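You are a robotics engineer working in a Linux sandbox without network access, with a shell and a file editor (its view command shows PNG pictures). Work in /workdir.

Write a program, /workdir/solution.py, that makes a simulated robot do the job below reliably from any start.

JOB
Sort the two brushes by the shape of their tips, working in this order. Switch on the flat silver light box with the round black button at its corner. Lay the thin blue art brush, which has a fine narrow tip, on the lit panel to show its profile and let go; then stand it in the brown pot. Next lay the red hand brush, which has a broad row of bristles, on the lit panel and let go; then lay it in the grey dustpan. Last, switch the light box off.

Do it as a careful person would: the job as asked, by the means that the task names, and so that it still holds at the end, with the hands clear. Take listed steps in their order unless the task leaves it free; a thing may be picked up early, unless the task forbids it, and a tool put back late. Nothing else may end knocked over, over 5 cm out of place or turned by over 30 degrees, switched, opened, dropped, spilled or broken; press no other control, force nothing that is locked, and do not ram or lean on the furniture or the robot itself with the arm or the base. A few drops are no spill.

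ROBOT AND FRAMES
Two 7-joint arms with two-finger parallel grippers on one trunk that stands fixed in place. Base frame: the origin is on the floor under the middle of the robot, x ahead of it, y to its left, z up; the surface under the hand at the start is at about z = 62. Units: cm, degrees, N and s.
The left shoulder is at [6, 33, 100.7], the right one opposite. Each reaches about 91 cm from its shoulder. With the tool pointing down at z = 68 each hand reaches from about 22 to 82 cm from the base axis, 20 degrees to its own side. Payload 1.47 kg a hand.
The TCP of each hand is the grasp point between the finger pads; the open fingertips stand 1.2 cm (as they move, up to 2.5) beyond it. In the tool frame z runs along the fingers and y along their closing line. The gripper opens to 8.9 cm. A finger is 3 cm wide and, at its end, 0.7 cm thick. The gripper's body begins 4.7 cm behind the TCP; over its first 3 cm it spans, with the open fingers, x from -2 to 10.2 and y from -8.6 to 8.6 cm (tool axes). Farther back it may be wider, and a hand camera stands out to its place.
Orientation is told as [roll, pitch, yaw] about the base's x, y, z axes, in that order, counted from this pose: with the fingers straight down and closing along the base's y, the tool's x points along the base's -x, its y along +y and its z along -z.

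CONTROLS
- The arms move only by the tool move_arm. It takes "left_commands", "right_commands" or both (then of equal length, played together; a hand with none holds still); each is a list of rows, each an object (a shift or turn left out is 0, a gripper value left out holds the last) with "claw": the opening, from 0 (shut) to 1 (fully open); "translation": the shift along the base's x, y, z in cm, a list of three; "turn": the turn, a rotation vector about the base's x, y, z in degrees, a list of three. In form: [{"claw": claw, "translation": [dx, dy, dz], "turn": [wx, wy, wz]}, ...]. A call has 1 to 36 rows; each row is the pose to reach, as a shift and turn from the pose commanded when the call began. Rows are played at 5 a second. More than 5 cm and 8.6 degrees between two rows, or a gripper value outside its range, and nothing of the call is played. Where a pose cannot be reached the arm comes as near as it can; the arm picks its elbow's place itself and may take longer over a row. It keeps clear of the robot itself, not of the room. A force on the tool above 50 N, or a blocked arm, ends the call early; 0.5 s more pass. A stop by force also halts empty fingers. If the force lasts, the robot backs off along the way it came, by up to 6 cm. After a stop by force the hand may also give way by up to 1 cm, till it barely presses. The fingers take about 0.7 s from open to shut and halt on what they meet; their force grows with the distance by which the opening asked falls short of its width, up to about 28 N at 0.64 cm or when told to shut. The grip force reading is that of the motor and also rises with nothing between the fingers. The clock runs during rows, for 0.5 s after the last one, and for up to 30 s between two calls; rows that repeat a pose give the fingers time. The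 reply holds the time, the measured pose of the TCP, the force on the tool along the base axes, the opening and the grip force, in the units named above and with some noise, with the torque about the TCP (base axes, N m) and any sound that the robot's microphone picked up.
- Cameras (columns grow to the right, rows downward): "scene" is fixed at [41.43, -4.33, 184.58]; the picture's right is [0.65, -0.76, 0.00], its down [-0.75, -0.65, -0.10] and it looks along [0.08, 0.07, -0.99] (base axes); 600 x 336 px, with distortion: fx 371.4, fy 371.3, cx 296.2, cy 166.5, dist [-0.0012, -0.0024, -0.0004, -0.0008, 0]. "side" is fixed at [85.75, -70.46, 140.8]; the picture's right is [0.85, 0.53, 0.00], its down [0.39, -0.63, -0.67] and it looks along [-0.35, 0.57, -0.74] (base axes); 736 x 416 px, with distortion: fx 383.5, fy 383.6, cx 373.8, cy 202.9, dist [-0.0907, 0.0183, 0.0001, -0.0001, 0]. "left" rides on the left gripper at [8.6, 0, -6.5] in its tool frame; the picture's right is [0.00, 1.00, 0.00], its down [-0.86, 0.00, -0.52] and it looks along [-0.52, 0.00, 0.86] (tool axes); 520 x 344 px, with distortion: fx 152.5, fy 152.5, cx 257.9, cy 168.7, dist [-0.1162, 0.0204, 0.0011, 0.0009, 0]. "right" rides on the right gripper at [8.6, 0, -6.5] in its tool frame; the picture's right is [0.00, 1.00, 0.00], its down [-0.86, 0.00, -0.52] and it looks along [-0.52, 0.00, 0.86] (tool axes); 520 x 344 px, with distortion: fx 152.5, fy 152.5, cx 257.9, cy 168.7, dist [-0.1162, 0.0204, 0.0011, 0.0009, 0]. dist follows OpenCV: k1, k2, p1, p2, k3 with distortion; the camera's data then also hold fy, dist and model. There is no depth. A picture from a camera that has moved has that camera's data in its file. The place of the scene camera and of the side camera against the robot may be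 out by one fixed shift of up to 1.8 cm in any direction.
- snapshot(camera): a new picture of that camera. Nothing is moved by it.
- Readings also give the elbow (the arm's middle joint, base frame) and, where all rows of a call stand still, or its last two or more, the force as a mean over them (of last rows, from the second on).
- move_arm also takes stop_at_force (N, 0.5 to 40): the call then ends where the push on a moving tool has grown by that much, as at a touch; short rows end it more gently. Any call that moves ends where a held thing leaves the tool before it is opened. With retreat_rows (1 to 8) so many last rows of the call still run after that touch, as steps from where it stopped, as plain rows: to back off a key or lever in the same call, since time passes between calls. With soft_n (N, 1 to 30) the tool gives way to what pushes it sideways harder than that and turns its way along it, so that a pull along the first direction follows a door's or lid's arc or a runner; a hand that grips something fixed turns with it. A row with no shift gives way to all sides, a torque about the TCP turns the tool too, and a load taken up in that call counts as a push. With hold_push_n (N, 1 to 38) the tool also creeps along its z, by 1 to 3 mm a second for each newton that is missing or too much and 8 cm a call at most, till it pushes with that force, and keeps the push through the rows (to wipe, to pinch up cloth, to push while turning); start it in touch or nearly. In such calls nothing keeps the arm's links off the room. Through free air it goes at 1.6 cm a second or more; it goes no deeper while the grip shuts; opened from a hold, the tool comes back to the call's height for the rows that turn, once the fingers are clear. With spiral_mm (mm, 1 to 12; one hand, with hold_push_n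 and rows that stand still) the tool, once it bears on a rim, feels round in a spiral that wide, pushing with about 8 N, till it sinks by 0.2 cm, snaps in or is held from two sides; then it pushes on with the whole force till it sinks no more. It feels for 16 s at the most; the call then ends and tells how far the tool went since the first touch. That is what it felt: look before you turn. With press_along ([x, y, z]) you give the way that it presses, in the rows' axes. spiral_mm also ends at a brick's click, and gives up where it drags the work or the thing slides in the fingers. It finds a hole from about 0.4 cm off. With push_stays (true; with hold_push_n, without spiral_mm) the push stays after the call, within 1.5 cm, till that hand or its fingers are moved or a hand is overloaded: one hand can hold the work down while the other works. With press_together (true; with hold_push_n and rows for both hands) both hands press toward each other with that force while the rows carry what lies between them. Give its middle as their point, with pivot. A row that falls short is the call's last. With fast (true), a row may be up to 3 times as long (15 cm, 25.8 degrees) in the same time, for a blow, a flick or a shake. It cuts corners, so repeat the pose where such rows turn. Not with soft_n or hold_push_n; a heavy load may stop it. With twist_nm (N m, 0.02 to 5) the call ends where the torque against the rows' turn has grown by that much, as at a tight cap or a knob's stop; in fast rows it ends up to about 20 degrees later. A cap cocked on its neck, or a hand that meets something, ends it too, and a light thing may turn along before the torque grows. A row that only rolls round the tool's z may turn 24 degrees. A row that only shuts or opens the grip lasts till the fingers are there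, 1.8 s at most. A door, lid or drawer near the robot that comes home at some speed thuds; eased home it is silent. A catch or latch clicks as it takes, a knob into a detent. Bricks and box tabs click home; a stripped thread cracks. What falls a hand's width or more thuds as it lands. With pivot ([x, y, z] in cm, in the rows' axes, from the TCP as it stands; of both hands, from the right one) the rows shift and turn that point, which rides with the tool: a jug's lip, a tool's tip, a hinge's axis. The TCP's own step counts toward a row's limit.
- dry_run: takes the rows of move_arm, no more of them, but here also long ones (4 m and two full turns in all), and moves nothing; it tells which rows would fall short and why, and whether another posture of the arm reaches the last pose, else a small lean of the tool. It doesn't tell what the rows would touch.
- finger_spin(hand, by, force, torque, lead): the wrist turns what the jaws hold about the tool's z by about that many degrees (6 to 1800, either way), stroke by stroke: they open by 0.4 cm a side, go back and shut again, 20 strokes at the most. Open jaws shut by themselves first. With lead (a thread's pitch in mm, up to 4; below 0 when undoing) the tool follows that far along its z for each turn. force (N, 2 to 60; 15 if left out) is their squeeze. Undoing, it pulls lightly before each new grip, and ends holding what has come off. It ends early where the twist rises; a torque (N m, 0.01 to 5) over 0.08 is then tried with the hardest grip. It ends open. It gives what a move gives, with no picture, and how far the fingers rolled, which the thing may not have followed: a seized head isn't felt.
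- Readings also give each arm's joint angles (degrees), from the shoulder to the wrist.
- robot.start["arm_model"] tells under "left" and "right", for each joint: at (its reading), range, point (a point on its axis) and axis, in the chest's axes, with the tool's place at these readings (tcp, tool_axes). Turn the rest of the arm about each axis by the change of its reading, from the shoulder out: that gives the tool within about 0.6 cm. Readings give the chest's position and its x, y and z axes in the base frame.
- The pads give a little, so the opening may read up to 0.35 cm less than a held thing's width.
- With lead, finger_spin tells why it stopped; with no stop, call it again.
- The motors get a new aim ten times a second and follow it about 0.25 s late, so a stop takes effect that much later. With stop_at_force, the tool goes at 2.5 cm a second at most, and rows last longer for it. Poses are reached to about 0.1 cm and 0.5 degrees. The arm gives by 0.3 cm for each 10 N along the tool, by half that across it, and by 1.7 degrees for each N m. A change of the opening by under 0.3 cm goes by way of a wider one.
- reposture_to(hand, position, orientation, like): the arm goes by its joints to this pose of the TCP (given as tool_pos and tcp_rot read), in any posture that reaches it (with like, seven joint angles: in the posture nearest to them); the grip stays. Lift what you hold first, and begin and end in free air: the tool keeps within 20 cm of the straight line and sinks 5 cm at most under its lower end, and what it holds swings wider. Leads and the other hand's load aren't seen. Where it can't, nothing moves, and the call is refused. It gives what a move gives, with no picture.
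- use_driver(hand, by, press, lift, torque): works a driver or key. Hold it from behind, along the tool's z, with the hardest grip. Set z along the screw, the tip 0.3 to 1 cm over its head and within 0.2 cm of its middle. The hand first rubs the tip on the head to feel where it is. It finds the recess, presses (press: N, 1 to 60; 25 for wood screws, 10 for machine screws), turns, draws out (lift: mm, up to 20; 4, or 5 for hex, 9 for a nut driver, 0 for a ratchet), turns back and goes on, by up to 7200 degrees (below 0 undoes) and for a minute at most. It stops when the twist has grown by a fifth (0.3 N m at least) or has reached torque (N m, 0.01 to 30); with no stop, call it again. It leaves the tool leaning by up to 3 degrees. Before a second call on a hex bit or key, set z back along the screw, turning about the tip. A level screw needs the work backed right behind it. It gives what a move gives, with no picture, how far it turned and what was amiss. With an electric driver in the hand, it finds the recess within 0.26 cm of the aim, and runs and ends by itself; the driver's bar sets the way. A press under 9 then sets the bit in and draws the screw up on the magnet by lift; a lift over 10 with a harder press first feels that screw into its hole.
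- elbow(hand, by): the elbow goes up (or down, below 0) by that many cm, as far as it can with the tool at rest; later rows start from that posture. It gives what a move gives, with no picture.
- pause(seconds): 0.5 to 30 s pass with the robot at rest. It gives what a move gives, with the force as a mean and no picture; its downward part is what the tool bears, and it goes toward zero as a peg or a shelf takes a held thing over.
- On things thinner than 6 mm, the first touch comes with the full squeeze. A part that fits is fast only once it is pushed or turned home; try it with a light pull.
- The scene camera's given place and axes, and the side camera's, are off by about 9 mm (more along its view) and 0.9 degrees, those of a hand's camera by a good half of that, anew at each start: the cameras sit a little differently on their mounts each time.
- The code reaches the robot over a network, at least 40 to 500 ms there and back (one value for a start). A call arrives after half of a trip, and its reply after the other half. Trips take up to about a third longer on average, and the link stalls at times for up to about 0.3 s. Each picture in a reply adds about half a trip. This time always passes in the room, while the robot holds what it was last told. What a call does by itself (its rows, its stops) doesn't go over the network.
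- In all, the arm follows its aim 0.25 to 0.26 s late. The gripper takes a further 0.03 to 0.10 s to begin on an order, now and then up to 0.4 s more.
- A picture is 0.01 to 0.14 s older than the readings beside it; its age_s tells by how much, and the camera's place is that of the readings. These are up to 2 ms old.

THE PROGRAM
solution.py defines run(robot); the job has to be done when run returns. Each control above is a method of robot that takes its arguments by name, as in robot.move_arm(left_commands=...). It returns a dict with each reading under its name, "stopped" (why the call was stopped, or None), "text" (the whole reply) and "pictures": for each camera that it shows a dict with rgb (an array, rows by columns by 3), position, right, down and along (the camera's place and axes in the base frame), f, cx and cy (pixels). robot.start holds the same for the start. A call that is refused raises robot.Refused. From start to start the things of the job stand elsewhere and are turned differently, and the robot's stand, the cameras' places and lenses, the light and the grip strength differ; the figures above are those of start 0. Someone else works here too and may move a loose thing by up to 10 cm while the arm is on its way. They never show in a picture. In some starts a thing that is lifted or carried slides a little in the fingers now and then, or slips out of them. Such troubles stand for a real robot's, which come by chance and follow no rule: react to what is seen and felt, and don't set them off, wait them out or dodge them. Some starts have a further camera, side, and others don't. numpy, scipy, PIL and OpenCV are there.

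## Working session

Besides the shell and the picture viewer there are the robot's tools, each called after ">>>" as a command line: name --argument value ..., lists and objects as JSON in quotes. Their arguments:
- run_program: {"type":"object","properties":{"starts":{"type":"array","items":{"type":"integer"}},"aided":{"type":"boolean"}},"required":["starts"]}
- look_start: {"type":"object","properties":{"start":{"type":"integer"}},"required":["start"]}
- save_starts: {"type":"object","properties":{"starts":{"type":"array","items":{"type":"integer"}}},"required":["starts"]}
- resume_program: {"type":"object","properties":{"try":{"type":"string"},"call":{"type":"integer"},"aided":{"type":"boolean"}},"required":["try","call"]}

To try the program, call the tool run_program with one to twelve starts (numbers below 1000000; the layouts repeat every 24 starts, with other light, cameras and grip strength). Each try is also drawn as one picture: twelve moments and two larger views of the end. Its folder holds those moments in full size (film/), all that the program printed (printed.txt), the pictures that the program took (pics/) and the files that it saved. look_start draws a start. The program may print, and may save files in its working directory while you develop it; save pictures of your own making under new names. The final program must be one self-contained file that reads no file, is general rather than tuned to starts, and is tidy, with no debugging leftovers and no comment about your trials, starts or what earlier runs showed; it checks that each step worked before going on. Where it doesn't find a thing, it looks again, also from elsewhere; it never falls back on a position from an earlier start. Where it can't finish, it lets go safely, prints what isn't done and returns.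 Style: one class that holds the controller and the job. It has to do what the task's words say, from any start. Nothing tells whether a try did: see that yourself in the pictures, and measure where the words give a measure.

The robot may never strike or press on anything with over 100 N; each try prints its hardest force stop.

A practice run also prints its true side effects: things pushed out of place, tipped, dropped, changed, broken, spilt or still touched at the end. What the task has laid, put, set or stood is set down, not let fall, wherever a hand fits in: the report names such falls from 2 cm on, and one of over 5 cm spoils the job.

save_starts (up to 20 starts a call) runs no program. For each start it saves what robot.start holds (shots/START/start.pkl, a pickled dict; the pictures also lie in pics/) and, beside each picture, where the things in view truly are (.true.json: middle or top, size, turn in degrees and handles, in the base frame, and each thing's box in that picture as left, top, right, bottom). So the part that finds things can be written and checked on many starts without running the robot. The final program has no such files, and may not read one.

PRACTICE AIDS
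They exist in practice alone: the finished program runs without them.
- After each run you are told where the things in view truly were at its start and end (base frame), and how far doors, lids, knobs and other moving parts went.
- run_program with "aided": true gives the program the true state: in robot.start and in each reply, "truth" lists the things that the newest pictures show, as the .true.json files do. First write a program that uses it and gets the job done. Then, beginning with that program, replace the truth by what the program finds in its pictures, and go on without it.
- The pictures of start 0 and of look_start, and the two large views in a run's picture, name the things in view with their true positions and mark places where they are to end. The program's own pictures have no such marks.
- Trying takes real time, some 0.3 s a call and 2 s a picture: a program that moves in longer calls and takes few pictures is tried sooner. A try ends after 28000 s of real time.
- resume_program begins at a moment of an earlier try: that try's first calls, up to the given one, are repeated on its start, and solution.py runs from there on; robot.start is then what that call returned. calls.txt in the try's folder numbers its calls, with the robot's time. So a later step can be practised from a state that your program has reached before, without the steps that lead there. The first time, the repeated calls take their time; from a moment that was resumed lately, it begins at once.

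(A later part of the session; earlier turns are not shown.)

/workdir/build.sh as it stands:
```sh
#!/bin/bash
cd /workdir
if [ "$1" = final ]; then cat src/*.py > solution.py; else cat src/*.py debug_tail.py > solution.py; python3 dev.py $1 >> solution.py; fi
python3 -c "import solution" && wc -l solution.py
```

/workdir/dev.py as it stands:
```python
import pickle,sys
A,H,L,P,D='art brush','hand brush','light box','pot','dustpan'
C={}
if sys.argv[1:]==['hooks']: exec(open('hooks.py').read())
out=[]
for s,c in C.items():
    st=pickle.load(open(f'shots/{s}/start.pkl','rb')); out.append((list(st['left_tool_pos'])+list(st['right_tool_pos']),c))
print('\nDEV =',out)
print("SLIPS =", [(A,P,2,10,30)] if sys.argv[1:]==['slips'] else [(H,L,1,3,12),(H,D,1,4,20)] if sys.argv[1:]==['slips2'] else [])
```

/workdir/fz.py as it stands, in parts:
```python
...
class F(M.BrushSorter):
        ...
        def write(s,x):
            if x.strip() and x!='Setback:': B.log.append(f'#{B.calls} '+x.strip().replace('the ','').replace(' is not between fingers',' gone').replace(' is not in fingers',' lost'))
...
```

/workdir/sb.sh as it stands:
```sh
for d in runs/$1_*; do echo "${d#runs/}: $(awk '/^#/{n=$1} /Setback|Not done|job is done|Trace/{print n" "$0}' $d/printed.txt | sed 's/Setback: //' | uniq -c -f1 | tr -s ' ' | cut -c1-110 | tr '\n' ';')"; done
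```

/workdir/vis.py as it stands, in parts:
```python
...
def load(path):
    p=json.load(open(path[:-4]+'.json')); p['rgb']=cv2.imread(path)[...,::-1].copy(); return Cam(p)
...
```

>>> run_program --starts '[126,127,128,129,130,131,132,133,134,135,136,137]'

```text
start 126: the program ran to its end; ended at 322 s after 117 calls; force stops 0; side effects: none; picture: runs/036_start126/film.png
truly, at the start (base frame, cm): art brush middle [50.8, 26.9, 62.5], turned -1.0 degrees; light box top top [77.9, 0.0, 64.2], turned -90.0 degrees; brush water pot middle [56.5, 40.5, 66.2], turned -5.0 degrees; hand brush middle [54.3, 4.4, 65.9], turned -99.0 degrees; dustpan middle [60.6, -40.3, 65.2], turned 12.0 degrees
truly, at the end (base frame, cm): art brush middle [57.7, 44.1, 71.8], turned 76.0 degrees; light box top top [77.9, 0.0, 64.2], turned -90.0 degrees; brush water pot middle [56.5, 40.5, 66.2], turned -5.0 degrees; hand brush middle [65.6, -35.2, 66.3], turned -99.0 degrees; dustpan middle [60.6, -40.3, 65.2], turned 12.0 degrees
truly, parts that move: top plan chest drawer slides from 0 (shut) to 613 (open) mm: 0 at the start, 0 to 0 on the way, 0 at the end; second plan chest drawer slides from 0 (shut) to 613 (open) mm: 0 at the start, 0 to 0 on the way, 0 at the end; light box power button slides from 0 (shut) to 2 (open) mm: -0 at the start, -0 to 1.4 on the way, -0 at the end; third plan chest drawer slides from 0 (shut) to 613 (open) mm: 0 at the start, 0 to 0 on the way, 0 at the end; fourth plan chest drawer slides from 0 (shut) to 613 (open) mm: 0 at the start, 0 to 0 on the way, 0 at the end; desk lamp switch slides from 0 (shut) to 2 (open) mm: -0 at the start, -0 to -0 on the way, -0 at the end

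start 127: the program ran to its end; ended at 232 s after 90 calls; force stops 0; side effects: none; picture: runs/036_start127/film.png
truly, at the start (base frame, cm): art brush middle [44.1, 23.6, 62.5], turned 47.0 degrees; light box top top [72.9, 5.0, 64.2], turned -90.0 degrees; brush water pot middle [41.9, 38.5, 66.2], turned -84.0 degrees; hand brush middle [46.0, -1.9, 65.9], turned -90.0 degrees; dustpan middle [73.1, -35.6, 65.2], turned -2.0 degrees; paper blending stump middle [66.0, 38.0, 62.7], turned -90.0 degrees; light box middle [72.0, 5.0, 63.1], turned -90.0 degrees
truly, at the end (base frame, cm): light box power button middle [58.0, -11.5, 64.2], slid to -0.0 (shut 0.0, open 0.2); art brush middle [44.9, 40.6, 71.9], turned 38.0 degrees; light box top top [72.9, 5.0, 64.2], turned -90.0 degrees; brush water pot middle [41.9, 38.5, 66.2], turned -84.0 degrees; hand brush middle [78.0, -32.0, 66.3], turned -111.0 degrees; dustpan middle [73.1, -35.6, 65.2], turned -2.0 degrees
truly, parts that move: top plan chest drawer slides from 0 (shut) to 613 (open) mm: 0 at the start, 0 to 0 on the way, 0 at the end; second plan chest drawer slides from 0 (shut) to 613 (open) mm: 0 at the start, 0 to 0 on the way, 0 at the end; light box power button slides from 0 (shut) to 2 (open) mm: -0 at the start, -0 to 1.4 on the way, -0 at the end; third plan chest drawer slides from 0 (shut) to 613 (open) mm: 0 at the start, 0 to 0 on the way, 0 at the end; desk lamp switch slides from 0 (shut) to 2 (open) mm: -0 at the start, -0 to -0 on the way, -0 at the end; fourth plan chest drawer slides from 0 (shut) to 613 (open) mm: 0 at the start, 0 to 0 on the way, 0 at the end

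start 128: the program ran to its end; ended at 246 s after 91 calls; force stops 0; side effects: none; picture: runs/036_start128/film.png
truly, at the start (base frame, cm): light box power button middle [63.0, -6.5, 64.2], slid to -0.0 (shut 0.0, open 0.2); art brush middle [48.5, 20.3, 62.5], turned -52.0 degrees; light box top top [77.9, 10.0, 64.2], turned -90.0 degrees; brush water pot middle [59.4, 37.4, 66.2], turned -174.0 degrees; hand brush middle [48.1, -6.8, 65.9], turned -92.0 degrees; dustpan middle [71.5, -26.9, 65.2], turned -174.0 degrees; light box middle [77.0, 10.0, 63.1], turned -90.0 degrees; paper blending stump middle [71.0, 43.0, 62.7], turned -90.0 degrees; desk lamp middle [85.5, 40.0, 84.8], turned -65.0 degrees; top plan chest drawer middle [70.5, 7.0, 53.2], slid to 0.0 (shut 0.0, open 61.3)
truly, at the end (base frame, cm): light box power button middle [63.0, -6.5, 64.2], slid to -0.0 (shut 0.0, open 0.2); art brush middle [62.5, 35.3, 71.9], turned -36.0 degrees; light box top top [77.9, 10.0, 64.2], turned -90.0 degrees; brush water pot middle [59.4, 37.4, 66.2], turned -174.0 degrees; hand brush middle [63.4, -27.1, 66.3], turned 134.0 degrees; dustpan middle [71.5, -26.9, 65.2], turned -174.0 degrees; fixative sprayer trigger middle [19.5, -65.7, 98.0], turned to -0.0 degrees (shut 0.0, open 20.0); fixative sprayer middle [21.0, -63.0, 91.2], turned 60.0 degrees; cotton rag middle [43.5, -66.4, 80.3], its own corners [[31.5, -55.3, 80.3], [32.0, -76.9, 80.4], [53.9, -76.6, 80.3], [53.5, -55.1, 80.5]], 100% lying open
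truly, parts that move: light box power button slides from 0 (shut) to 2 (open) mm: -0 at the start, -0 to 1.4 on the way, -0 at the end; top plan chest drawer slides from 0 (shut) to 613 (open) mm: 0 at the start, 0 to 0 on the way, 0 at the end; fixative sprayer trigger turns from 0 (shut) to 20 (open) degrees: -0 at the start, -0 to -0 on the way, -0 at the end; second plan chest drawer slides from 0 (shut) to 613 (open) mm: 0 at the start, 0 to 0 on the way, 0 at the end; third plan chest drawer slides from 0 (shut) to 613 (open) mm: 0 at the start, 0 to 0 on the way, 0 at the end; desk lamp switch slides from 0 (shut) to 2 (open) mm: -0 at the start, -0 to -0 on the way, -0 at the end

start 129: the program ran to its end; ended at 209 s after 87 calls; force stops 0; side effects: none; picture: runs/036_start129/film.png
truly, at the start (base frame, cm): light box power button middle [58.0, -6.5, 64.2], slid to -0.0 (shut 0.0, open 0.2); art brush middle [37.5, 4.2, 62.5], turned 90.0 degrees; light box top top [72.9, 10.0, 64.2], turned -90.0 degrees; brush water pot middle [50.9, 49.8, 66.2], turned 131.0 degrees; hand brush middle [46.0, 3.1, 65.9], turned -90.0 degrees; dustpan middle [81.6, -30.4, 65.2], turned 162.0 degrees
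truly, at the end (base frame, cm): light box power button middle [58.0, -6.5, 64.2], slid to -0.0 (shut 0.0, open 0.2); art brush middle [51.6, 53.5, 71.8], turned 79.0 degrees; light box top top [72.9, 10.0, 64.2], turned -90.0 degrees; brush water pot middle [50.9, 49.8, 66.2], turned 131.0 degrees; hand brush middle [73.7, -29.7, 66.3], turned -146.0 degrees; dustpan middle [81.6, -30.4, 65.2], turned 162.0 degrees; cotton rag middle [38.5, -66.4, 80.3], its own corners [[26.5, -55.3, 80.3], [27.0, -76.9, 80.4], [48.9, -76.6, 80.3], [48.5, -55.1, 80.5]], 100% lying open
truly, parts that move: light box power button slides from 0 (shut) to 2 (open) mm: -0 at the start, -0 to 1.4 on the way, -0 at the end; top plan chest drawer slides from 0 (shut) to 613 (open) mm: 0 at the start, 0 to 0 on the way, 0 at the end; second plan chest drawer slides from 0 (shut) to 613 (open) mm: 0 at the start, 0 to 0 on the way, 0 at the end; third plan chest drawer slides from 0 (shut) to 613 (open) mm: 0 at the start, 0 to 0 on the way, 0 at the end; fourth plan chest drawer slides from 0 (shut) to 613 (open) mm: 0 at the start, 0 to 0 on the way, 0 at the end; desk lamp switch slides from 0 (shut) to 2 (open) mm: -0 at the start, -0 to -0 on the way, -0 at the end

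start 130: the program ran to its end; ended at 224 s after 96 calls; force stops 0; side effects: none; picture: runs/036_start130/film.png
truly, at the start (base frame, cm): light box power button middle [58.0, -6.5, 64.2], slid to -0.0 (shut 0.0, open 0.2); art brush middle [40.6, 29.9, 62.5], turned -87.0 degrees; light box top top [72.9, 10.0, 64.2], turned -90.0 degrees; brush water pot middle [41.9, 52.7, 66.2], turned 157.0 degrees; hand brush middle [46.0, 3.1, 65.9], turned -90.0 degrees; dustpan middle [64.2, -27.0, 65.2], turned 0.0 degrees; light box middle [72.0, 10.0, 63.1], turned -90.0 degrees; paper blending stump middle [66.0, 43.0, 62.7], turned -90.0 degrees
truly, at the end (base frame, cm): light box power button middle [58.0, -6.5, 64.2], slid to -0.0 (shut 0.0, open 0.2); art brush middle [42.6, 56.4, 71.8], turned 81.0 degrees; light box top top [72.9, 10.0, 64.2], turned -90.0 degrees; brush water pot middle [41.9, 52.7, 66.2], turned 157.0 degrees; hand brush middle [74.5, -24.5, 64.2], turned -130.0 degrees; dustpan middle [64.2, -27.0, 65.2], turned 0.0 degrees; cotton rag middle [38.5, -66.4, 80.3], its own corners [[26.5, -55.3, 80.3], [27.0, -76.9, 80.4], [48.9, -76.6, 80.3], [48.5, -55.1, 80.5]], 100% lying open
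truly, parts that move: light box power button slides from 0 (shut) to 2 (open) mm: -0 at the start, -0 to 1.2 on the way, -0 at the end; top plan chest drawer slides from 0 (shut) to 613 (open) mm: 0 at the start, 0 to 0 on the way, 0 at the end; second plan chest drawer slides from 0 (shut) to 613 (open) mm: 0 at the start, 0 to 0 on the way, 0 at the end; third plan chest drawer slides from 0 (shut) to 613 (open) mm: 0 at the start, 0 to 0 on the way, 0 at the end; fourth plan chest drawer slides from 0 (shut) to 613 (open) mm: 0 at the start, 0 to 0 on the way, 0 at the end

start 131: the program ran to its end; ended at 200 s after 87 calls; force stops 0; side effects: none; picture: runs/036_start131/film.png
truly, at the start (base frame, cm): art brush middle [51.7, 15.5, 62.5], turned 87.0 degrees; light box top top [72.9, 10.0, 64.2], turned -90.0 degrees; brush water pot middle [41.4, 53.3, 66.2], turned -18.0 degrees; hand brush middle [46.0, 3.1, 65.9], turned -90.0 degrees; dustpan middle [61.6, -30.8, 65.2], turned -3.0 degrees
truly, at the end (base frame, cm): light box power button middle [58.0, -6.5, 64.2], slid to -0.0 (shut 0.0, open 0.2); art brush middle [40.2, 56.8, 71.9], turned 106.0 degrees; light box top top [72.9, 10.0, 64.2], turned -90.0 degrees; brush water pot middle [41.4, 53.3, 66.2], turned -18.0 degrees; hand brush middle [66.4, -27.2, 66.3], turned -113.0 degrees; dustpan middle [61.6, -30.8, 65.2], turned -3.0 degrees; cotton rag middle [38.5, -66.4, 80.3], its own corners [[26.5, -55.3, 80.3], [27.0, -76.9, 80.4], [48.9, -76.6, 80.3], [48.5, -55.1, 80.5]], 100% lying open
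truly, parts that move: top plan chest drawer slides from 0 (shut) to 613 (open) mm: 0 at the start, 0 to 0 on the way, 0 at the end; second plan chest drawer slides from 0 (shut) to 613 (open) mm: 0 at the start, 0 to 0 on the way, 0 at the end; light box power button slides from 0 (shut) to 2 (open) mm: -0 at the start, -0 to 1.4 on the way, -0 at the end; third plan chest drawer slides from 0 (shut) to 613 (open) mm: 0 at the start, 0 to 0 on the way, 0 at the end; desk lamp switch slides from 0 (shut) to 2 (open) mm: -0 at the start, -0 to -0 on the way, -0 at the end; fourth plan chest drawer slides from 0 (shut) to 613 (open) mm: 0 at the start, 0 to 0 on the way, 0 at the end

start 132: the program ran to its end; ended at 230 s after 90 calls; force stops 0; side effects: none; picture: runs/036_start132/film.png
truly, at the start (base frame, cm): light box power button middle [58.0, -16.5, 64.2], slid to -0.0 (shut 0.0, open 0.2); art brush middle [41.5, 6.3, 62.5], turned -93.0 degrees; light box top top [72.9, 0.0, 64.2], turned -90.0 degrees; brush water pot middle [48.2, 19.1, 66.2], turned 80.0 degrees; hand brush middle [46.0, -6.9, 65.9], turned -90.0 degrees; dustpan middle [67.2, -40.9, 65.2], turned 0.0 degrees
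truly, at the end (base frame, cm): light box power button middle [58.0, -16.5, 64.2], slid to -0.0 (shut 0.0, open 0.2); art brush middle [51.8, 19.8, 71.9], turned 14.0 degrees; light box top top [72.9, 0.0, 64.2], turned -90.0 degrees; brush water pot middle [48.2, 19.1, 66.2], turned 80.0 degrees; hand brush middle [72.5, -37.0, 66.3], turned -109.0 degrees; dustpan middle [67.2, -40.9, 65.2], turned 0.0 degrees
truly, parts that move: light box power button slides from 0 (shut) to 2 (open) mm: -0 at the start, -0 to 1.4 on the way, -0 at the end; top plan chest drawer slides from 0 (shut) to 613 (open) mm: 0 at the start, 0 to 0 on the way, 0 at the end; second plan chest drawer slides from 0 (shut) to 613 (open) mm: 0 at the start, 0 to 0 on the way, 0 at the end; third plan chest drawer slides from 0 (shut) to 613 (open) mm: 0 at the start, 0 to 0 on the way, 0 at the end; desk lamp switch slides from 0 (shut) to 2 (open) mm: -0 at the start, -0 to -0 on the way, -0 at the end

start 133: the program ran to its end; ended at 295 s after 102 calls; force stops 0; side effects: none; picture: runs/036_start133/film.png
truly, at the start (base frame, cm): light box power button middle [53.0, -11.5, 64.2], slid to -0.0 (shut 0.0, open 0.2); art brush middle [34.3, 25.5, 62.5], turned -89.0 degrees; light box top top [67.9, 5.0, 64.2], turned -90.0 degrees; brush water pot middle [47.0, 44.7, 66.2], turned 112.0 degrees; hand brush middle [45.5, -0.1, 65.9], turned -81.0 degrees; dustpan middle [53.7, -31.9, 65.2], turned 4.0 degrees; paper blending stump middle [61.0, 38.0, 62.7], turned -90.0 degrees; light box middle [67.0, 5.0, 63.1], turned -90.0 degrees; desk lamp middle [75.5, 35.0, 84.8], turned -65.0 degrees
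truly, at the end (base frame, cm): light box power button middle [53.0, -11.5, 64.2], slid to -0.0 (shut 0.0, open 0.2); art brush middle [47.2, 48.4, 71.8], turned 86.0 degrees; light box top top [67.9, 5.0, 64.2], turned -90.0 degrees; brush water pot middle [47.0, 44.7, 66.2], turned 112.0 degrees; hand brush middle [58.5, -27.8, 66.3], turned -107.0 degrees; dustpan middle [53.7, -31.9, 65.2], turned 4.0 degrees
truly, parts that move: light box power button slides from 0 (shut) to 2 (open) mm: -0 at the start, -0 to 1.5 on the way, -0 at the end; top plan chest drawer slides from 0 (shut) to 613 (open) mm: 0 at the start, 0 to 0 on the way, 0 at the end; second plan chest drawer slides from 0 (shut) to 613 (open) mm: 0 at the start, 0 to 0 on the way, 0 at the end; desk lamp switch slides from 0 (shut) to 2 (open) mm: -0 at the start, -0 to -0 on the way, -0 at the end

start 134: the program ran to its end; ended at 234 s after 88 calls; force stops 0; side effects: none; picture: runs/036_start134/film.png
truly, at the start (base frame, cm): light box power button middle [53.0, -16.5, 64.2], slid to -0.0 (shut 0.0, open 0.2); art brush middle [37.8, 21.8, 62.5], turned -135.0 degrees; light box top top [67.9, 0.0, 64.2], turned -90.0 degrees; brush water pot middle [42.2, 38.3, 66.2], turned -35.0 degrees; hand brush middle [36.2, -18.7, 65.9], turned 80.0 degrees; dustpan middle [65.1, -37.2, 65.2], turned -6.0 degrees; paper blending stump middle [61.0, 33.0, 62.7], turned -90.0 degrees; light box middle [67.0, 0.0, 63.1], turned -90.0 degrees; desk lamp middle [75.5, 30.0, 84.8], turned -65.0 degrees
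truly, at the end (base frame, cm): art brush middle [43.6, 41.8, 71.9], turned 73.0 degrees; light box top top [67.9, 0.0, 64.2], turned -90.0 degrees; brush water pot middle [42.2, 38.3, 66.2], turned -36.0 degrees; hand brush middle [69.6, -42.1, 66.3], turned 103.0 degrees; dustpan middle [65.1, -37.2, 65.2], turned -6.0 degrees
truly, parts that move: light box power button slides from 0 (shut) to 2 (open) mm: -0 at the start, -0 to 1.5 on the way, -0 at the end; top plan chest drawer slides from 0 (shut) to 613 (open) mm: 0 at the start, 0 to 0 on the way, 0 at the end; second plan chest drawer slides from 0 (shut) to 613 (open) mm: 0 at the start, 0 to 0 on the way, 0 at the end; desk lamp switch slides from 0 (shut) to 2 (open) mm: -0 at the start, -0 to -0 on the way, -0 at the end

start 135: the program ran to its end; ended at 249 s after 104 calls; force stops 0; side effects: none; picture: runs/036_start135/film.png
truly, at the start (base frame, cm): light box power button middle [32.9, -49.1, 64.2], slid to -0.0 (shut 0.0, open 0.2); art brush middle [37.8, -15.8, 62.5], turned -129.0 degrees; light box top top [55.1, -48.0, 64.2], turned -135.0 degrees; brush water pot middle [69.9, -6.8, 66.2], turned 50.0 degrees; hand brush middle [31.2, -33.9, 65.9], turned -135.0 degrees; dustpan middle [33.4, -80.6, 65.2], turned -50.0 degrees; cotton rag middle [-23.3, -77.7, 80.3], its own corners [[-23.9, -61.4, 80.3], [-38.8, -77.0, 80.4], [-23.1, -92.3, 80.3], [-8.2, -76.8, 80.5]], 100% lying open
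truly, at the end (base frame, cm): light box power button middle [32.9, -49.1, 64.2], slid to -0.0 (shut 0.0, open 0.2); art brush middle [73.6, -6.7, 71.8], turned 0.0 degrees; light box top top [55.1, -48.0, 64.2], turned -135.0 degrees; brush water pot middle [69.9, -6.8, 66.2], turned 50.0 degrees; hand brush middle [39.6, -82.0, 66.3], turned -161.0 degrees; dustpan middle [33.4, -80.6, 65.2], turned -50.0 degrees
truly, parts that move: light box power button slides from 0 (shut) to 2 (open) mm: -0 at the start, -0 to 1.6 on the way, -0 at the end; top plan chest drawer slides from 0 (shut) to 613 (open) mm: 0 at the start, 0 to 0 on the way, 0 at the end; second plan chest drawer slides from 0 (shut) to 613 (open) mm: 0 at the start, 0 to 0 on the way, 0 at the end; third plan chest drawer slides from 0 (shut) to 613 (open) mm: 0 at the start, 0 to 0 on the way, 0 at the end; desk lamp switch slides from 0 (shut) to 2 (open) mm: -0 at the start, -0 to -0 on the way, -0 at the end; fourth plan chest drawer slides from 0 (shut) to 613 (open) mm: 0 at the start, 0 to 0 on the way, 0 at the end

start 136: the program ran to its end; ended at 229 s after 89 calls; force stops 0; side effects: none; picture: runs/036_start136/film.png
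truly, at the start (base frame, cm): light box power button middle [53.0, -16.5, 64.2], slid to -0.0 (shut 0.0, open 0.2); art brush middle [35.8, 24.6, 62.5], turned -121.0 degrees; light box top top [67.9, 0.0, 64.2], turned -90.0 degrees; brush water pot middle [48.4, 38.0, 66.2], turned 19.0 degrees; hand brush middle [37.7, -4.0, 65.9], turned -99.0 degrees; dustpan middle [59.2, -37.0, 65.2], turned 0.0 degrees; light box middle [67.0, 0.0, 63.1], turned -90.0 degrees; paper blending stump middle [61.0, 33.0, 62.7], turned -90.0 degrees; desk lamp middle [75.5, 30.0, 84.8], turned -65.0 degrees; top plan chest drawer middle [60.5, -3.0, 53.2], slid to 0.0 (shut 0.0, open 61.3)
truly, at the end (base frame, cm): light box power button middle [53.0, -16.5, 64.2], slid to -0.0 (shut 0.0, open 0.2); art brush middle [49.8, 41.5, 71.8], turned 70.0 degrees; light box top top [67.9, 0.0, 64.2], turned -90.0 degrees; brush water pot middle [48.4, 38.0, 66.2], turned 19.0 degrees; hand brush middle [64.3, -33.4, 66.3], turned -110.0 degrees; dustpan middle [59.2, -37.0, 65.2], turned 0.0 degrees
truly, parts that move: light box power button slides from 0 (shut) to 2 (open) mm: -0 at the start, -0 to 1.4 on the way, -0 at the end; top plan chest drawer slides from 0 (shut) to 613 (open) mm: 0 at the start, 0 to 0 on the way, 0 at the end; second plan chest drawer slides from 0 (shut) to 613 (open) mm: 0 at the start, 0 to 0 on the way, 0 at the end; third plan chest drawer slides from 0 (shut) to 613 (open) mm: 0 at the start, 0 to 0 on the way, 0 at the end; desk lamp switch slides from 0 (shut) to 2 (open) mm: -0 at the start, -0 to -0 on the way, -0 at the end

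start 137: the program ran to its end; ended at 221 s after 94 calls; force stops 0; side effects: none; picture: runs/036_start137/film.png
truly, at the start (base frame, cm): light box power button middle [58.0, -16.5, 64.2], slid to -0.0 (shut 0.0, open 0.2); art brush middle [51.8, 14.1, 62.5], turned -101.0 degrees; light box top top [72.9, 0.0, 64.2], turned -90.0 degrees; brush water pot middle [45.9, 32.6, 66.2], turned 96.0 degrees; hand brush middle [41.8, -4.6, 65.9], turned -86.0 degrees; dustpan middle [64.2, -37.0, 65.2], turned 0.0 degrees; paper blending stump middle [66.0, 33.0, 62.7], turned -90.0 degrees; light box middle [72.0, 0.0, 63.1], turned -90.0 degrees; desk lamp middle [80.5, 30.0, 84.8], turned -65.0 degrees
truly, at the end (base frame, cm): light box power button middle [58.0, -16.5, 64.2], slid to -0.0 (shut 0.0, open 0.2); art brush middle [48.3, 35.4, 71.9], turned 48.0 degrees; light box top top [72.9, 0.0, 64.2], turned -90.0 degrees; brush water pot middle [45.9, 32.6, 66.2], turned 96.0 degrees; hand brush middle [69.2, -33.2, 66.3], turned -110.0 degrees; dustpan middle [64.2, -37.0, 65.2], turned 0.0 degrees
truly, parts that move: light box power button slides from 0 (shut) to 2 (open) mm: -0 at the start, -0 to 1.4 on the way, -0 at the end; top plan chest drawer slides from 0 (shut) to 613 (open) mm: 0 at the start, 0 to 0 on the way, 0 at the end; second plan chest drawer slides from 0 (shut) to 613 (open) mm: 0 at the start, 0 to 0 on the way, 0 at the end; third plan chest drawer slides from 0 (shut) to 613 (open) mm: 0 at the start, 0 to 0 on the way, 0 at the end; desk lamp switch slides from 0 (shut) to 2 (open) mm: -0 at the start, -0 to -0 on the way, -0 at the end; fourth plan chest drawer slides from 0 (shut) to 613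 (open) mm: 0 at the start, 0 to 0 on the way, 0 at the end
```

```bash
cd /workdir; ./sb.sh 036; grep -v '^$' runs/036_start130/printed.txt | cut -c1-200 | tail -48
```

```text
036_start126:  1 #41 the art brush is not between the fingers; 1 #117 The job is done.;
036_start127:  1 #90 The job is done.;
036_start128:  1 #91 The job is done.;
036_start129:  1 #87 The job is done.;
036_start130:  1 #56 the hand brush is not in the fingers; 1 #96 The job is done.;
036_start131:  1 #87 The job is done.;
036_start132:  1 #90 The job is done.;
036_start133:  1 #28 the art brush is not between the fingers; 1 #102 The job is done.;
036_start134:  1 #88 The job is done.;
036_start135:  1 #24 the art brush is not between the fingers; 1 #104 The job is done.;
036_start136:  1 #89 The job is done.;
036_start137:  1 #52 the rows must be a list of 1 to 36 entries; 1 #94 The job is done.;
   plan_grasp ['hand brush', 'dustpan'] -> (np.float64(5.4277449112925575), 'right', array([  5.,   0.,   3.,   0., -15.]), 0)  (0.4s)
   plan_grasp ['hand brush', 'dustpan'] -> (np.float64(5.4277449112925575), 'right', array([  5.,   0.,   3.,   0., -15.]), 0)  (0.4s)
#73 move l t170 p[45.0, 32.99, 109.71] r[-0.2, -0.4, 28.0] F[-0.2, 0.3, -0.2] w8.89 q[-5, -17, 4, 113, 1, 84, -153] 
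#74 move r t174 p[66.39, 1.74, 78.83] r[-0.2, 14.6, -90.6] F[-0.1, 0.0, -0.7] w8.9 q[24, 52, 4, 71, 13, 51, -71] 
#75 snap right
   pot: False [42.  51.7 62.   0. ]  d0.7 sc [0] 
   dustpan: False [ 63.4 -26.2  62.    0.2]  d1.6 sc [0] 
   hand brush: True [ 66.8  10.   64.2 269.7] brush on its left d0.7 sc [(0.49, 0.74), 0, (0.93, 0.97), (0.62, 1.0)] 
#76 move r t178 p[66.77, 2.63, 75.86] r[-0.1, 14.6, -90.0] F[0.4, 0.0, 0.2] w8.9 q[24, 57, 4, 68, 12, 50, -71] 
#77 move r t183 p[66.69, 5.05, 67.3] r[-0.1, 14.6, -90.0] F[-1.1, 0.0, 0.2] w8.9 q[26, 70, 5, 58, 12, 46, -70] 
#78 snap right
   between_fingers ['right', 'hand brush'] -> True  (0.0s)
#79 move r t184 p[66.72, 5.03, 67.33] r[0.0, 14.6, -90.0] F[-0.1, 0.1, -0.1] w6.07 q[26, 70, 5, 58, 12, 45, -70] 
#80 move r t186 p[66.7, 5.04, 71.29] r[0.0, 14.2, -90.0] F[-0.2, 0.7, -2.7] w6.07 q[28, 65, 3, 60, 14, 48, -70] 
   out_of_balance ['right'] -> False  (0.0s)
   plan_ending ['dustpan'] -> (np.float64(4.294214463114708), array([ 70.2, -27. ,  65.3, 230.2, -15. ]))  (0.1s)
#81 move r t191 p[70.18, -27.02, 73.37] r[-0.2, 14.5, -129.9] F[0.0, -0.5, -2.2] w6.11 q[7, 46, -4, 93, 25, 34, -66] 
#82 snap right
   pot: False [42.  51.7 62.   0. ]  d0.7 sc [0] 
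   dustpan: True [ 64.2 -27.1  62.   -0.7]  d2.4 sc [(0.46, 0.63)] 
#83 move r t193 p[70.85, -27.94, 72.29] r[-0.2, 14.5, -129.9] F[-0.3, 0.0, -2.4] w6.11 q[6, 49, -4, 90, 25, 34, -67] 
#84 move r t197 p[70.94, -27.9, 65.86] r[-0.1, 14.8, -129.8] F[0.1, -0.8, -1.8] w6.11 q[4, 57, -2, 87, 26, 28, -69] stopped in row 17 (right hand): the force on the tool changed by as much as was aske
   set_down [] -> 0.5112195245402376  (0.0s)
#85 move r t199 p[70.89, -27.87, 65.86] r[0.0, 14.8, -129.8] F[-0.2, 0.0, -0.3] w8.87 q[4, 57, -2, 87, 26, 28, -69] 
#86 move r t201 p[68.84, -30.26, 77.43] r[0.0, 14.8, -129.8] F[-0.5, -0.3, -0.2] w8.87 q[3, 39, -4, 98, 24, 36, -68] 
#87 snap right
   pot: False [42.  51.7 62.   0. ]  d0.7 sc [0] 
   dustpan: False [ 64.2 -27.1  62.   -0.7]  d2.4 sc [0] 
   hand brush: True [ 73.6 -23.8  62.  229.7] brush on its left d0.7 sc [(0.65, 0.79), (0.68, 1.0), (0.97, 0.97), (0.66, 1.0)] 
   dustpan: True [ 64.4 -26.5  62.   -1.3]  d0.8 sc [(0.67, 0.95)] 
#88 move r t207 p[44.91, -33.15, 109.7] r[0.1, -0.1, -28.0] F[-0.5, 0.8, -0.6] w8.87 q[0, -17, 0, 113, 0, 84, -152] 
#89 move l t211 p[57.83, -6.36, 84.83] r[-0.2, -0.6, 30.2] F[0.1, 0.1, 0.8] w0.0 q[24, 44, 19, 76, -15, 62, -104] 
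#90 snap left
   pot: False [42.  51.7 62.   0. ]  d0.7 sc [0] 
   dustpan: True [ 64.4 -26.5  62.   -1.3]  d0.8 sc [(0.57, 0.97)] 
   glow [] -> 1.6749221086502075  (0.0s)
#91 move l t213 p[57.79, -6.49, 69.82] r[-0.2, -0.6, 30.2] F[0.9, -0.4, -0.1] w0.0 q[26, 58, 16, 77, -19, 47, -102] 
#92 move l t216 p[57.84, -6.52, 66.68] r[-0.3, -0.6, 30.2] F[0.7, -1.4, 1.8] w0.0 q[26, 62, 15, 75, -20, 45, -102] stopped in row 12 (left hand): the force on the tool changed by as much as was asked;
#93 move l t219 p[57.75, -6.59, 84.61] r[0.3, 0.0, 30.1] F[-0.8, -0.2, 0.2] w0.0 q[24, 45, 20, 75, -16, 64, -104] 
#94 snap left
   glow [] -> 0.9914921522140503  (0.0s)
#95 elbo l t220 p[57.76, -6.59, 84.59] r[0.3, 0.0, 30.1] F[-1.6, -0.1, 0.9] w0.0 q[24, 45, 20, 75, -16, 64, -104] 
#96 move l t224 p[45.0, 32.95, 109.51] r[0.2, 0.0, 28.1] F[0.7, -0.5, -0.4] w8.88 q[-4, -17, 4, 113, 1, 84, -153] 
The job is done.
.
.
.
                                                                                                                                                                                                        
```

View /workdir/runs/036_start130/film.png

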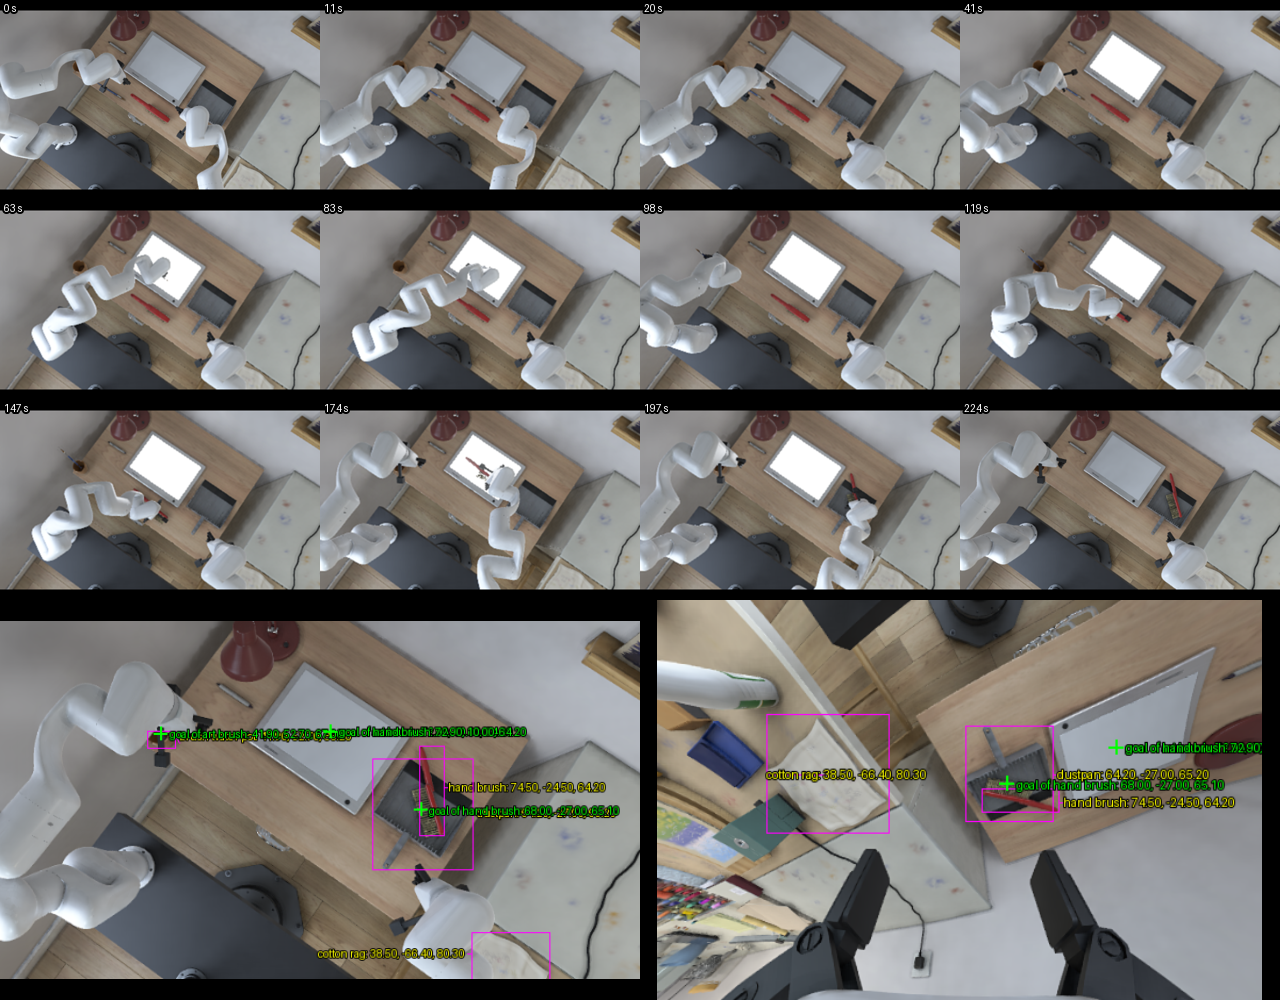

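```bash
cd /workdir; grep -v '^$' runs/036_start137/printed.txt | cut -c1-250 | grep -B12 -A6 'rows must'; for s in 126 133 135; do echo == $s; grep -v '^$' runs/036_start$s/printed.txt | cut -c1-160 | grep -E 'art brush: |Setback|between_f' | head -14 | tail -10; done
```

```text
#45 snap right
#46 move r t102 p[46.58, 32.97, 75.77] r[-0.1, -55.8, 30.0] F[-0.1, -0.4, 0.7] w3.13 q[82, 66, -34, 74, -71, 8, -63] 
#47 move r t105 p[37.9, 28.03, 82.52] r[0.1, -55.9, 30.0] F[0.0, 0.1, 0.5] w3.13 q[101, 48, -45, 99, -84, 8, -49] 
#48 snap right
   pot: True [45.5 32.  62.   0. ]  d0.7 sc [(0.74, 0.93), (0.65, 1.0)] 
   dustpan: False [ 63.8 -37.   62.   -0.4]  d1.7 sc [0] 
   hand brush: False [ 42.2  -4.8  62.  274.3]  d1.0 sc [0] 
   art brush: True [ 46.4  32.8  62.  202.7] standing brush d0.7 sc [0, (0.89, 1.0)] 
   plan_grasp ['hand brush', 'light box'] -> (np.float64(3.5128161844901094), 'right', array([  3. ,   0. ,   6.2, 180. ,   0. ]), 0)  (2.3s)
#49 elbo r t109 p[37.97, 28.03, 82.56] r[0.0, -55.9, 30.0] F[0.6, -0.9, 0.5] w3.13 q[82, 40, -18, 99, -97, 23, -50] 
#50 move r t113 p[20.12, 10.07, 91.56] r[-0.2, -46.8, -17.9] F[0.0, 0.1, -0.4] w6.32 q[97, 12, -6, 119, -44, 75, -49] 
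#51 move r t114 p[20.11, 10.08, 91.57] r[-0.2, -46.8, -17.8] F[0.2, -0.1, -0.2] w6.32 q[97, 12, -6, 119, -44, 75, -49] 
#52 move_arm REFUSED the rows must be a list of 1 to 36 entries
Setback: the rows must be a list of 1 to 36 entries
   plan_grasp ['hand brush', 'light box'] -> (np.float64(3.5128161844901094), 'right', array([  3. ,   0. ,   6.2, 180. ,   0. ]), 0)  (2.3s)
#53 move r t121 p[22.27, 1.21, 91.55] r[0.1, -30.5, -104.2] F[0.8, -0.5, -0.9] w6.32 q[86, 11, -20, 112, -2, 88, -10] 
#54 move r t126 p[22.25, 1.2, 91.55] r[0.1, -10.9, 152.1] F[-0.1, 0.0, 0.2] w6.32 q[80, -14, -20, 140, 7, 54, 84] 
#55 move r t130 p[42.5, -7.83, 80.24] r[0.2, 0.0, 94.3] F[-0.2, -0.3, 0.6] w6.32 q[55, 12, -20, 134, 7, 36, 115] 
#56 snap right
   pot: True [45.5 32.  62.   0. ]  d0.7 sc [(0.59, 1.0)] 
== 126
   between_fingers ['right', 'art brush'] -> True  (0.0s)
   art brush: True [68.  -2.7 64.2 89.9]  d0.6 sc [(0.98, 1.0), 0] 
   art brush: True [68.3 -2.7 64.2 89.8]  d0.6 sc [(0.95, 1.0), 0] 
   between_fingers ['left', 'art brush'] -> False  (0.0s)
Setback: the art brush is not between the fingers
   art brush: True [72.5 -8.4 64.2 80.5]  d1.0 sc [(0.95, 1.0), 0] 
   art brush: True [73.  -8.4 64.2 79.6]  d0.6 sc [(0.98, 1.0), 0] 
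   between_fingers ['right', 'art brush'] -> True  (0.0s)
   art brush: True [68.1 -2.6 64.2 88.8]  d0.6 sc [(0.96, 1.0), 0] 
   art brush: True [68.  -2.5 64.2 92. ]  d0.6 sc [(0.97, 1.0), 0] 
== 133
   between_fingers ['right', 'art brush'] -> False  (0.0s)
Setback: the art brush is not between the fingers
   art brush: True [ 43.   22.7  62.  288. ]  d0.9 sc [(0.63, 1.0), 0] 
   art brush: True [ 43.2  22.2  62.  287.3]  d0.6 sc [(0.93, 1.0), 0] 
   between_fingers ['right', 'art brush'] -> True  (0.0s)
   art brush: True [ 60.7   9.   64.2 271.1]  d0.6 sc [(0.98, 1.0), 0] 
   art brush: True [ 60.2   8.8  64.2 268.2]  d0.6 sc [(0.97, 1.0), 0] 
   between_fingers ['left', 'art brush'] -> True  (0.0s)
   art brush: True [ 46.9  45.9  62.  253.1] standing brush d0.7 sc [0, (0.79, 1.0)] 
   between_fingers ['right', 'hand brush'] -> True  (0.0s)
== 135
   between_fingers ['right', 'art brush'] -> False  (0.0s)
Setback: the art brush is not between the fingers
   art brush: True [ 34.1 -22.9  62.  234.4]  d1.0 sc [(0.69, 1.0), 0] 
   art brush: True [ 35.  -22.4  62.  233.1]  d0.7 sc [(0.86, 1.0), 0] 
   between_fingers ['right', 'art brush'] -> True  (0.0s)
   art brush: True [ 50.6 -51.1  64.2 270.2]  d0.8 sc [(0.97, 1.0), 0] 
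   art brush: True [ 50.5 -51.7  64.2 270.5]  d0.6 sc [(0.99, 1.0), 0] 
   between_fingers ['right', 'art brush'] -> True  (0.0s)
   art brush: True [ 68.7  -6.3  62.  183.8] standing brush d0.8 sc [(0.49, 1.0), (0.76, 1.0)] 
   between_fingers ['right', 'hand brush'] -> True  (0.0s)
```

```bash
cd /workdir; cat rp.py | head -30; python3 - <<'E'
import pickle
r=pickle.load(open('runs/036_start137/record.pkl','rb'))
print(type(r), len(r))
import numpy as np
try:
    for e in r[49:53]:
        print({k:(v if k not in('reply',) else '') for k,v in e.items() if k not in('pictures',)} .keys())
except Exception as ex: print(ex, r.keys())
E
sed -n 48,54p runs/036_start137/calls.txt; sed -n 1,60p debug_tail.py
```

```text
# replay harness: recorded snapshots with the state at that moment
import sys,glob,pickle,json,types,copy,os,numpy as np,cv2
src=''.join(open(f).read() for f in sorted(glob.glob('/workdir/src/*.py')))
if os.environ.get('SRC'): src=open(os.environ['SRC']).read()
M=types.ModuleType('m'); exec(src,M.__dict__)
np.set_printoptions(precision=1,suppress=True,linewidth=220)
NAMES={"art brush":"art brush","hand brush":"hand brush","pot":"brush water pot","dustpan":"dustpan","light box":"light box"}
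class R:
    Refused=KeyError
    def __init__(s,st): s.start=st
def pic(f):
    j=json.load(open(f[:-4]+'.json')); j['rgb']=cv2.imread(f)[...,::-1].copy(); return j
def shots(run):
    rec=pickle.load(open(f'/workdir/runs/{run}/record.pkl','rb'))
    fs=[f for f in sorted(glob.glob(f'/workdir/runs/{run}/pics/*.png')) if not os.path.basename(f).startswith('000_')]
    B0=M.BrushSorter(R(rec['start']))
    for k in ('scene','left','right'): B0.make_view(k,pic(f'/workdir/runs/{run}/pics/000_{k}.png'))
    for f,e in zip(fs,rec['log']):
        e['file']=f; e['run']=run
        def make(e=e,f=f):
            B=copy.copy(B0); B.rays=B0.rays; B.readings=dict(e['readings'])
            for k,v in copy.deepcopy(e['state']).items():
                if k=='solids': v={**v,**M.SOLIDS}
                k=='wood' or setattr(B,k,v)
            p=pic(f); return B,B.make_view(e['camera'],p),p
        e['make']=make
        yield e
def true_pose(e,name):
    T=e['truth'].get(NAMES[name])
    if not T or not T.get('centre'): return None
<class 'dict'> 2
slice(49, 53, None) dict_keys(['log', 'start'])
48 104.8 s snapshot
49 109.0 s elbow
50 113.0 s move_arm
51 113.9 s move_arm
52 121.0 s move_arm
53 125.5 s move_arm
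54 129.9 s move_arm


# ---- development wrapper
import time as _time, traceback as _tb
np.set_printoptions(precision=1, suppress=True, linewidth=200)
_NAMES = {"art brush": "art brush", "hand brush": "hand brush", "pot": "brush water pot", "dustpan": "dustpan", "light box": "light box"}
class _Spy:
    def __init__(s, robot):
        s._r = robot; s.start = robot.start; s.Refused = robot.Refused; s.n = 0; s.T = {}; s.note(robot.start)
    def note(s, rep):
        t = rep.get("truth") or []
        s.fresh = {x["name"] for x in t}
        for x in t: s.T[x["name"]] = x
    def __getattr__(s, k):
        f = getattr(s._r, k)
        def g(**a):
            s.n += 1
            try: rep = f(**a)
            except s.Refused as e:
                print(f"#{s.n} {k} REFUSED {str(e)[:200]}"); raise
            if k == "snapshot":
                s.note(rep); print(f"#{s.n} snap {a['camera']}")
            else:
                h = a.get("hand") or ("left" if "left_commands" in a else "right")
                heard = [l for l in rep["text"].splitlines() if "heard" in l]
                print(f"#{s.n} {k[:4]} {h[0]} t{rep['time_s']:.0f} p{rep[h+'_tool_pos']} r{rep[h+'_tcp_rot']} F{rep[h+'_ft_force']} w{rep[h+'_width']} q{np.round(rep[h+'_joint angles']).astype(int).tolist()}", (rep["stopped"] or "")[:110], *heard)
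            return rep
        return g
def _wrap(name, show):
    f = getattr(BrushSorter, name)
    def g(self, *a, **k):
        t = _time.process_time(); r = f(self, *a, **k); show(self, a, r, _time.process_time() - t); return r
    setattr(BrushSorter, name, g)
def _noticed(self, a, r, t):
    n = a[1]; T = self.robot.T.get(_NAMES[n]); txt = ""
    if r and T and T.get("centre") and _NAMES[n] in self.robot.fresh:
        p = self.things[n]; txt = f"err {np.array(p[:2]) - T['centre'][:2]} {self.wrap(p[3] - T['yaw'] - 90 * (n == 'light box')) * (n != 'pot'):.0f} tilt {T.get('tilt')}"
    print(f"   {n}: {r} {self.things.get(n)} {self.form.get(n) if self.form.get(n) != n else ''} d{self.doubt.get(n, 99):.1f} sc {self._sc} {txt}"); self._sc = []
def _matched(self, a, r, t):
    if a[1] != "button": self._sc.append((round(r[1], 2), round(r[2], 2)) if r else 0)
BrushSorter._sc = []
_wrap("match", _matched); _wrap("notice", _noticed)
for _n in ("plan_grasp", "plan_ending", "find_lamp", "glow", "between_fingers", "panel_has_moved", "out_of_balance", "set_down"):
    _wrap(_n, lambda self, a, r, t, n=_n: print(f"   {n} {[x for x in a if isinstance(x, str)]} -> {r} {self.things.get('lamp') if n == 'find_lamp' else ''} ({t:.1f}s)"))
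import copy as _copy, pickle as _pickle, sys as _sys
_LOG = []
def _looked(self, a, r, t):
    _LOG.append(_copy.deepcopy(dict(call=self.robot.n, camera=a[0], why=[_sys._getframe(k).f_code.co_name for k in (3, 4)],
        readings={k: v for k, v in self.readings.items() if k not in ("pictures", "truth", "arm_model")},
        truth={k: v for k, v in self.robot.T.items() if k in self.robot.fresh},
        state={k: getattr(self, k) for k in ("things", "doubt", "form", "holder", "held", "grasp", "camera_shift", "wood", "solids", "handled")})))
    T = self.robot.T.get(self.held)
    if T and self.held in self.robot.fresh and T.get("centre"):
        tcp, tool = self.measured(self.holder); mid = (np.array([0, 0, 0.5 if self.held == "art brush" else 3.9]) - self.grasp[:3]) @ self.tool_axes(self.grasp)
        print(f"   in hand: off {(np.array(T['centre']) - tcp) @ tool - mid} tilt {T.get('tilt')}")
_wrap("snapshot", _looked)
def _hooks(B, cfg):
    print("DEV", cfg)
    plan, grasps, reach, skews = B.plan_grasp, B.grasps, B.reach, dict(SKEWS)
    def plan_grasp(name, target):
```

```bash
cd /workdir; python3 - <<'E'
s=open('debug_tail.py').read()
a='''                print(f"#{s.n} {k[:4]} {h[0]} t'''
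b='''                if k == "move_arm" and not rep["stopped"] and rep["time_s"] - getattr(s, "_t", 0) < 0.2 * len(a[h + "_commands"]): print("EARLY", len(a[h + "_commands"]), rep["text"][:700])
                s._t = rep["time_s"]
'''
assert s.count(a)==1
s=s.replace(a,b+a).replace("s.n = 0; s.T","s.n = 0; s._t = 0; s.T")
open('debug_tail.py','w').write(s)
E
./build.sh; grep -l 'REFUSED' runs/0[23]*/printed.txt | while read f; do echo $f $(grep -m2 REFUSED $f | cut -c1-150); done
```

```text
1505 solution.py
runs/030_start113/printed.txt #54 move_arm REFUSED row 1 steps farther than a row can; nothing moved
runs/034_start17/printed.txt #121 move_arm REFUSED row 1 steps farther than a row can; nothing moved
runs/036_start137/printed.txt #52 move_arm REFUSED the rows must be a list of 1 to 36 entries
```

>>> run_program --starts '[137,113]' --aided true

```text
start 137: the program ran to its end; ended at 266 s after 106 calls; force stops 0; side effects: none; picture: runs/037_start137/film.png
truly, at the start (base frame, cm): light box power button middle [58.0, -16.5, 64.2], slid to -0.0 (shut 0.0, open 0.2); art brush middle [51.8, 14.1, 62.5], turned -101.0 degrees; light box top top [72.9, 0.0, 64.2], turned -90.0 degrees; brush water pot middle [45.9, 32.6, 66.2], turned 96.0 degrees; hand brush middle [41.8, -4.6, 65.9], turned -86.0 degrees; dustpan middle [64.2, -37.0, 65.2], turned 0.0 degrees; paper blending stump middle [66.0, 33.0, 62.7], turned -90.0 degrees; light box middle [72.0, 0.0, 63.1], turned -90.0 degrees; desk lamp middle [80.5, 30.0, 84.8], turned -65.0 degrees
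truly, at the end (base frame, cm): light box power button middle [58.0, -16.5, 64.2], slid to -0.0 (shut 0.0, open 0.2); art brush middle [49.1, 34.4, 71.9], turned 33.0 degrees; light box top top [72.9, 0.0, 64.2], turned -90.0 degrees; brush water pot middle [45.9, 32.6, 66.2], turned 96.0 degrees; hand brush middle [69.2, -33.3, 66.3], turned -110.0 degrees; dustpan middle [64.2, -37.0, 65.2], turned 0.0 degrees
truly, parts that move: light box power button slides from 0 (shut) to 2 (open) mm: -0 at the start, -0 to 1.4 on the way, -0 at the end; top plan chest drawer slides from 0 (shut) to 613 (open) mm: 0 at the start, 0 to 0 on the way, 0 at the end; second plan chest drawer slides from 0 (shut) to 613 (open) mm: 0 at the start, 0 to 0 on the way, 0 at the end; third plan chest drawer slides from 0 (shut) to 613 (open) mm: 0 at the start, 0 to 0 on the way, 0 at the end; desk lamp switch slides from 0 (shut) to 2 (open) mm: -0 at the start, -0 to -0 on the way, -0 at the end; fourth plan chest drawer slides from 0 (shut) to 613 (open) mm: 0 at the start, 0 to 0 on the way, 0 at the end

start 113: the program ran to its end; ended at 240 s after 101 calls; force stops 0; side effects: none; picture: runs/037_start113/film.png
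truly, at the start (base frame, cm): light box power button middle [58.0, -16.5, 64.2], slid to -0.0 (shut 0.0, open 0.2); art brush middle [51.8, 14.1, 62.5], turned -101.0 degrees; light box top top [72.9, 0.0, 64.2], turned -90.0 degrees; brush water pot middle [45.9, 32.6, 66.2], turned 96.0 degrees; hand brush middle [41.8, -4.6, 65.9], turned -86.0 degrees; dustpan middle [64.2, -37.0, 65.2], turned 0.0 degrees; light box middle [72.0, 0.0, 63.1], turned -90.0 degrees; paper blending stump middle [66.0, 33.0, 62.7], turned -90.0 degrees; desk lamp middle [80.5, 30.0, 84.8], turned -65.0 degrees
truly, at the end (base frame, cm): light box power button middle [58.0, -16.5, 64.2], slid to -0.0 (shut 0.0, open 0.2); art brush middle [45.5, 36.3, 71.8], turned 97.0 degrees; light box top top [72.9, 0.0, 64.2], turned -90.0 degrees; brush water pot middle [45.9, 32.6, 66.2], turned 96.0 degrees; hand brush middle [68.9, -33.2, 66.3], turned -110.0 degrees; dustpan middle [64.2, -37.0, 65.2], turned 0.0 degrees
truly, parts that move: light box power button slides from 0 (shut) to 2 (open) mm: -0 at the start, -0 to 1.4 on the way, -0 at the end; top plan chest drawer slides from 0 (shut) to 613 (open) mm: 0 at the start, 0 to 0 on the way, 0 at the end; second plan chest drawer slides from 0 (shut) to 613 (open) mm: 0 at the start, 0 to 0 on the way, 0 at the end; third plan chest drawer slides from 0 (shut) to 613 (open) mm: 0 at the start, 0 to 0 on the way, 0 at the end; desk lamp switch slides from 0 (shut) to 2 (open) mm: -0 at the start, -0 to -0 on the way, -0 at the end
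```

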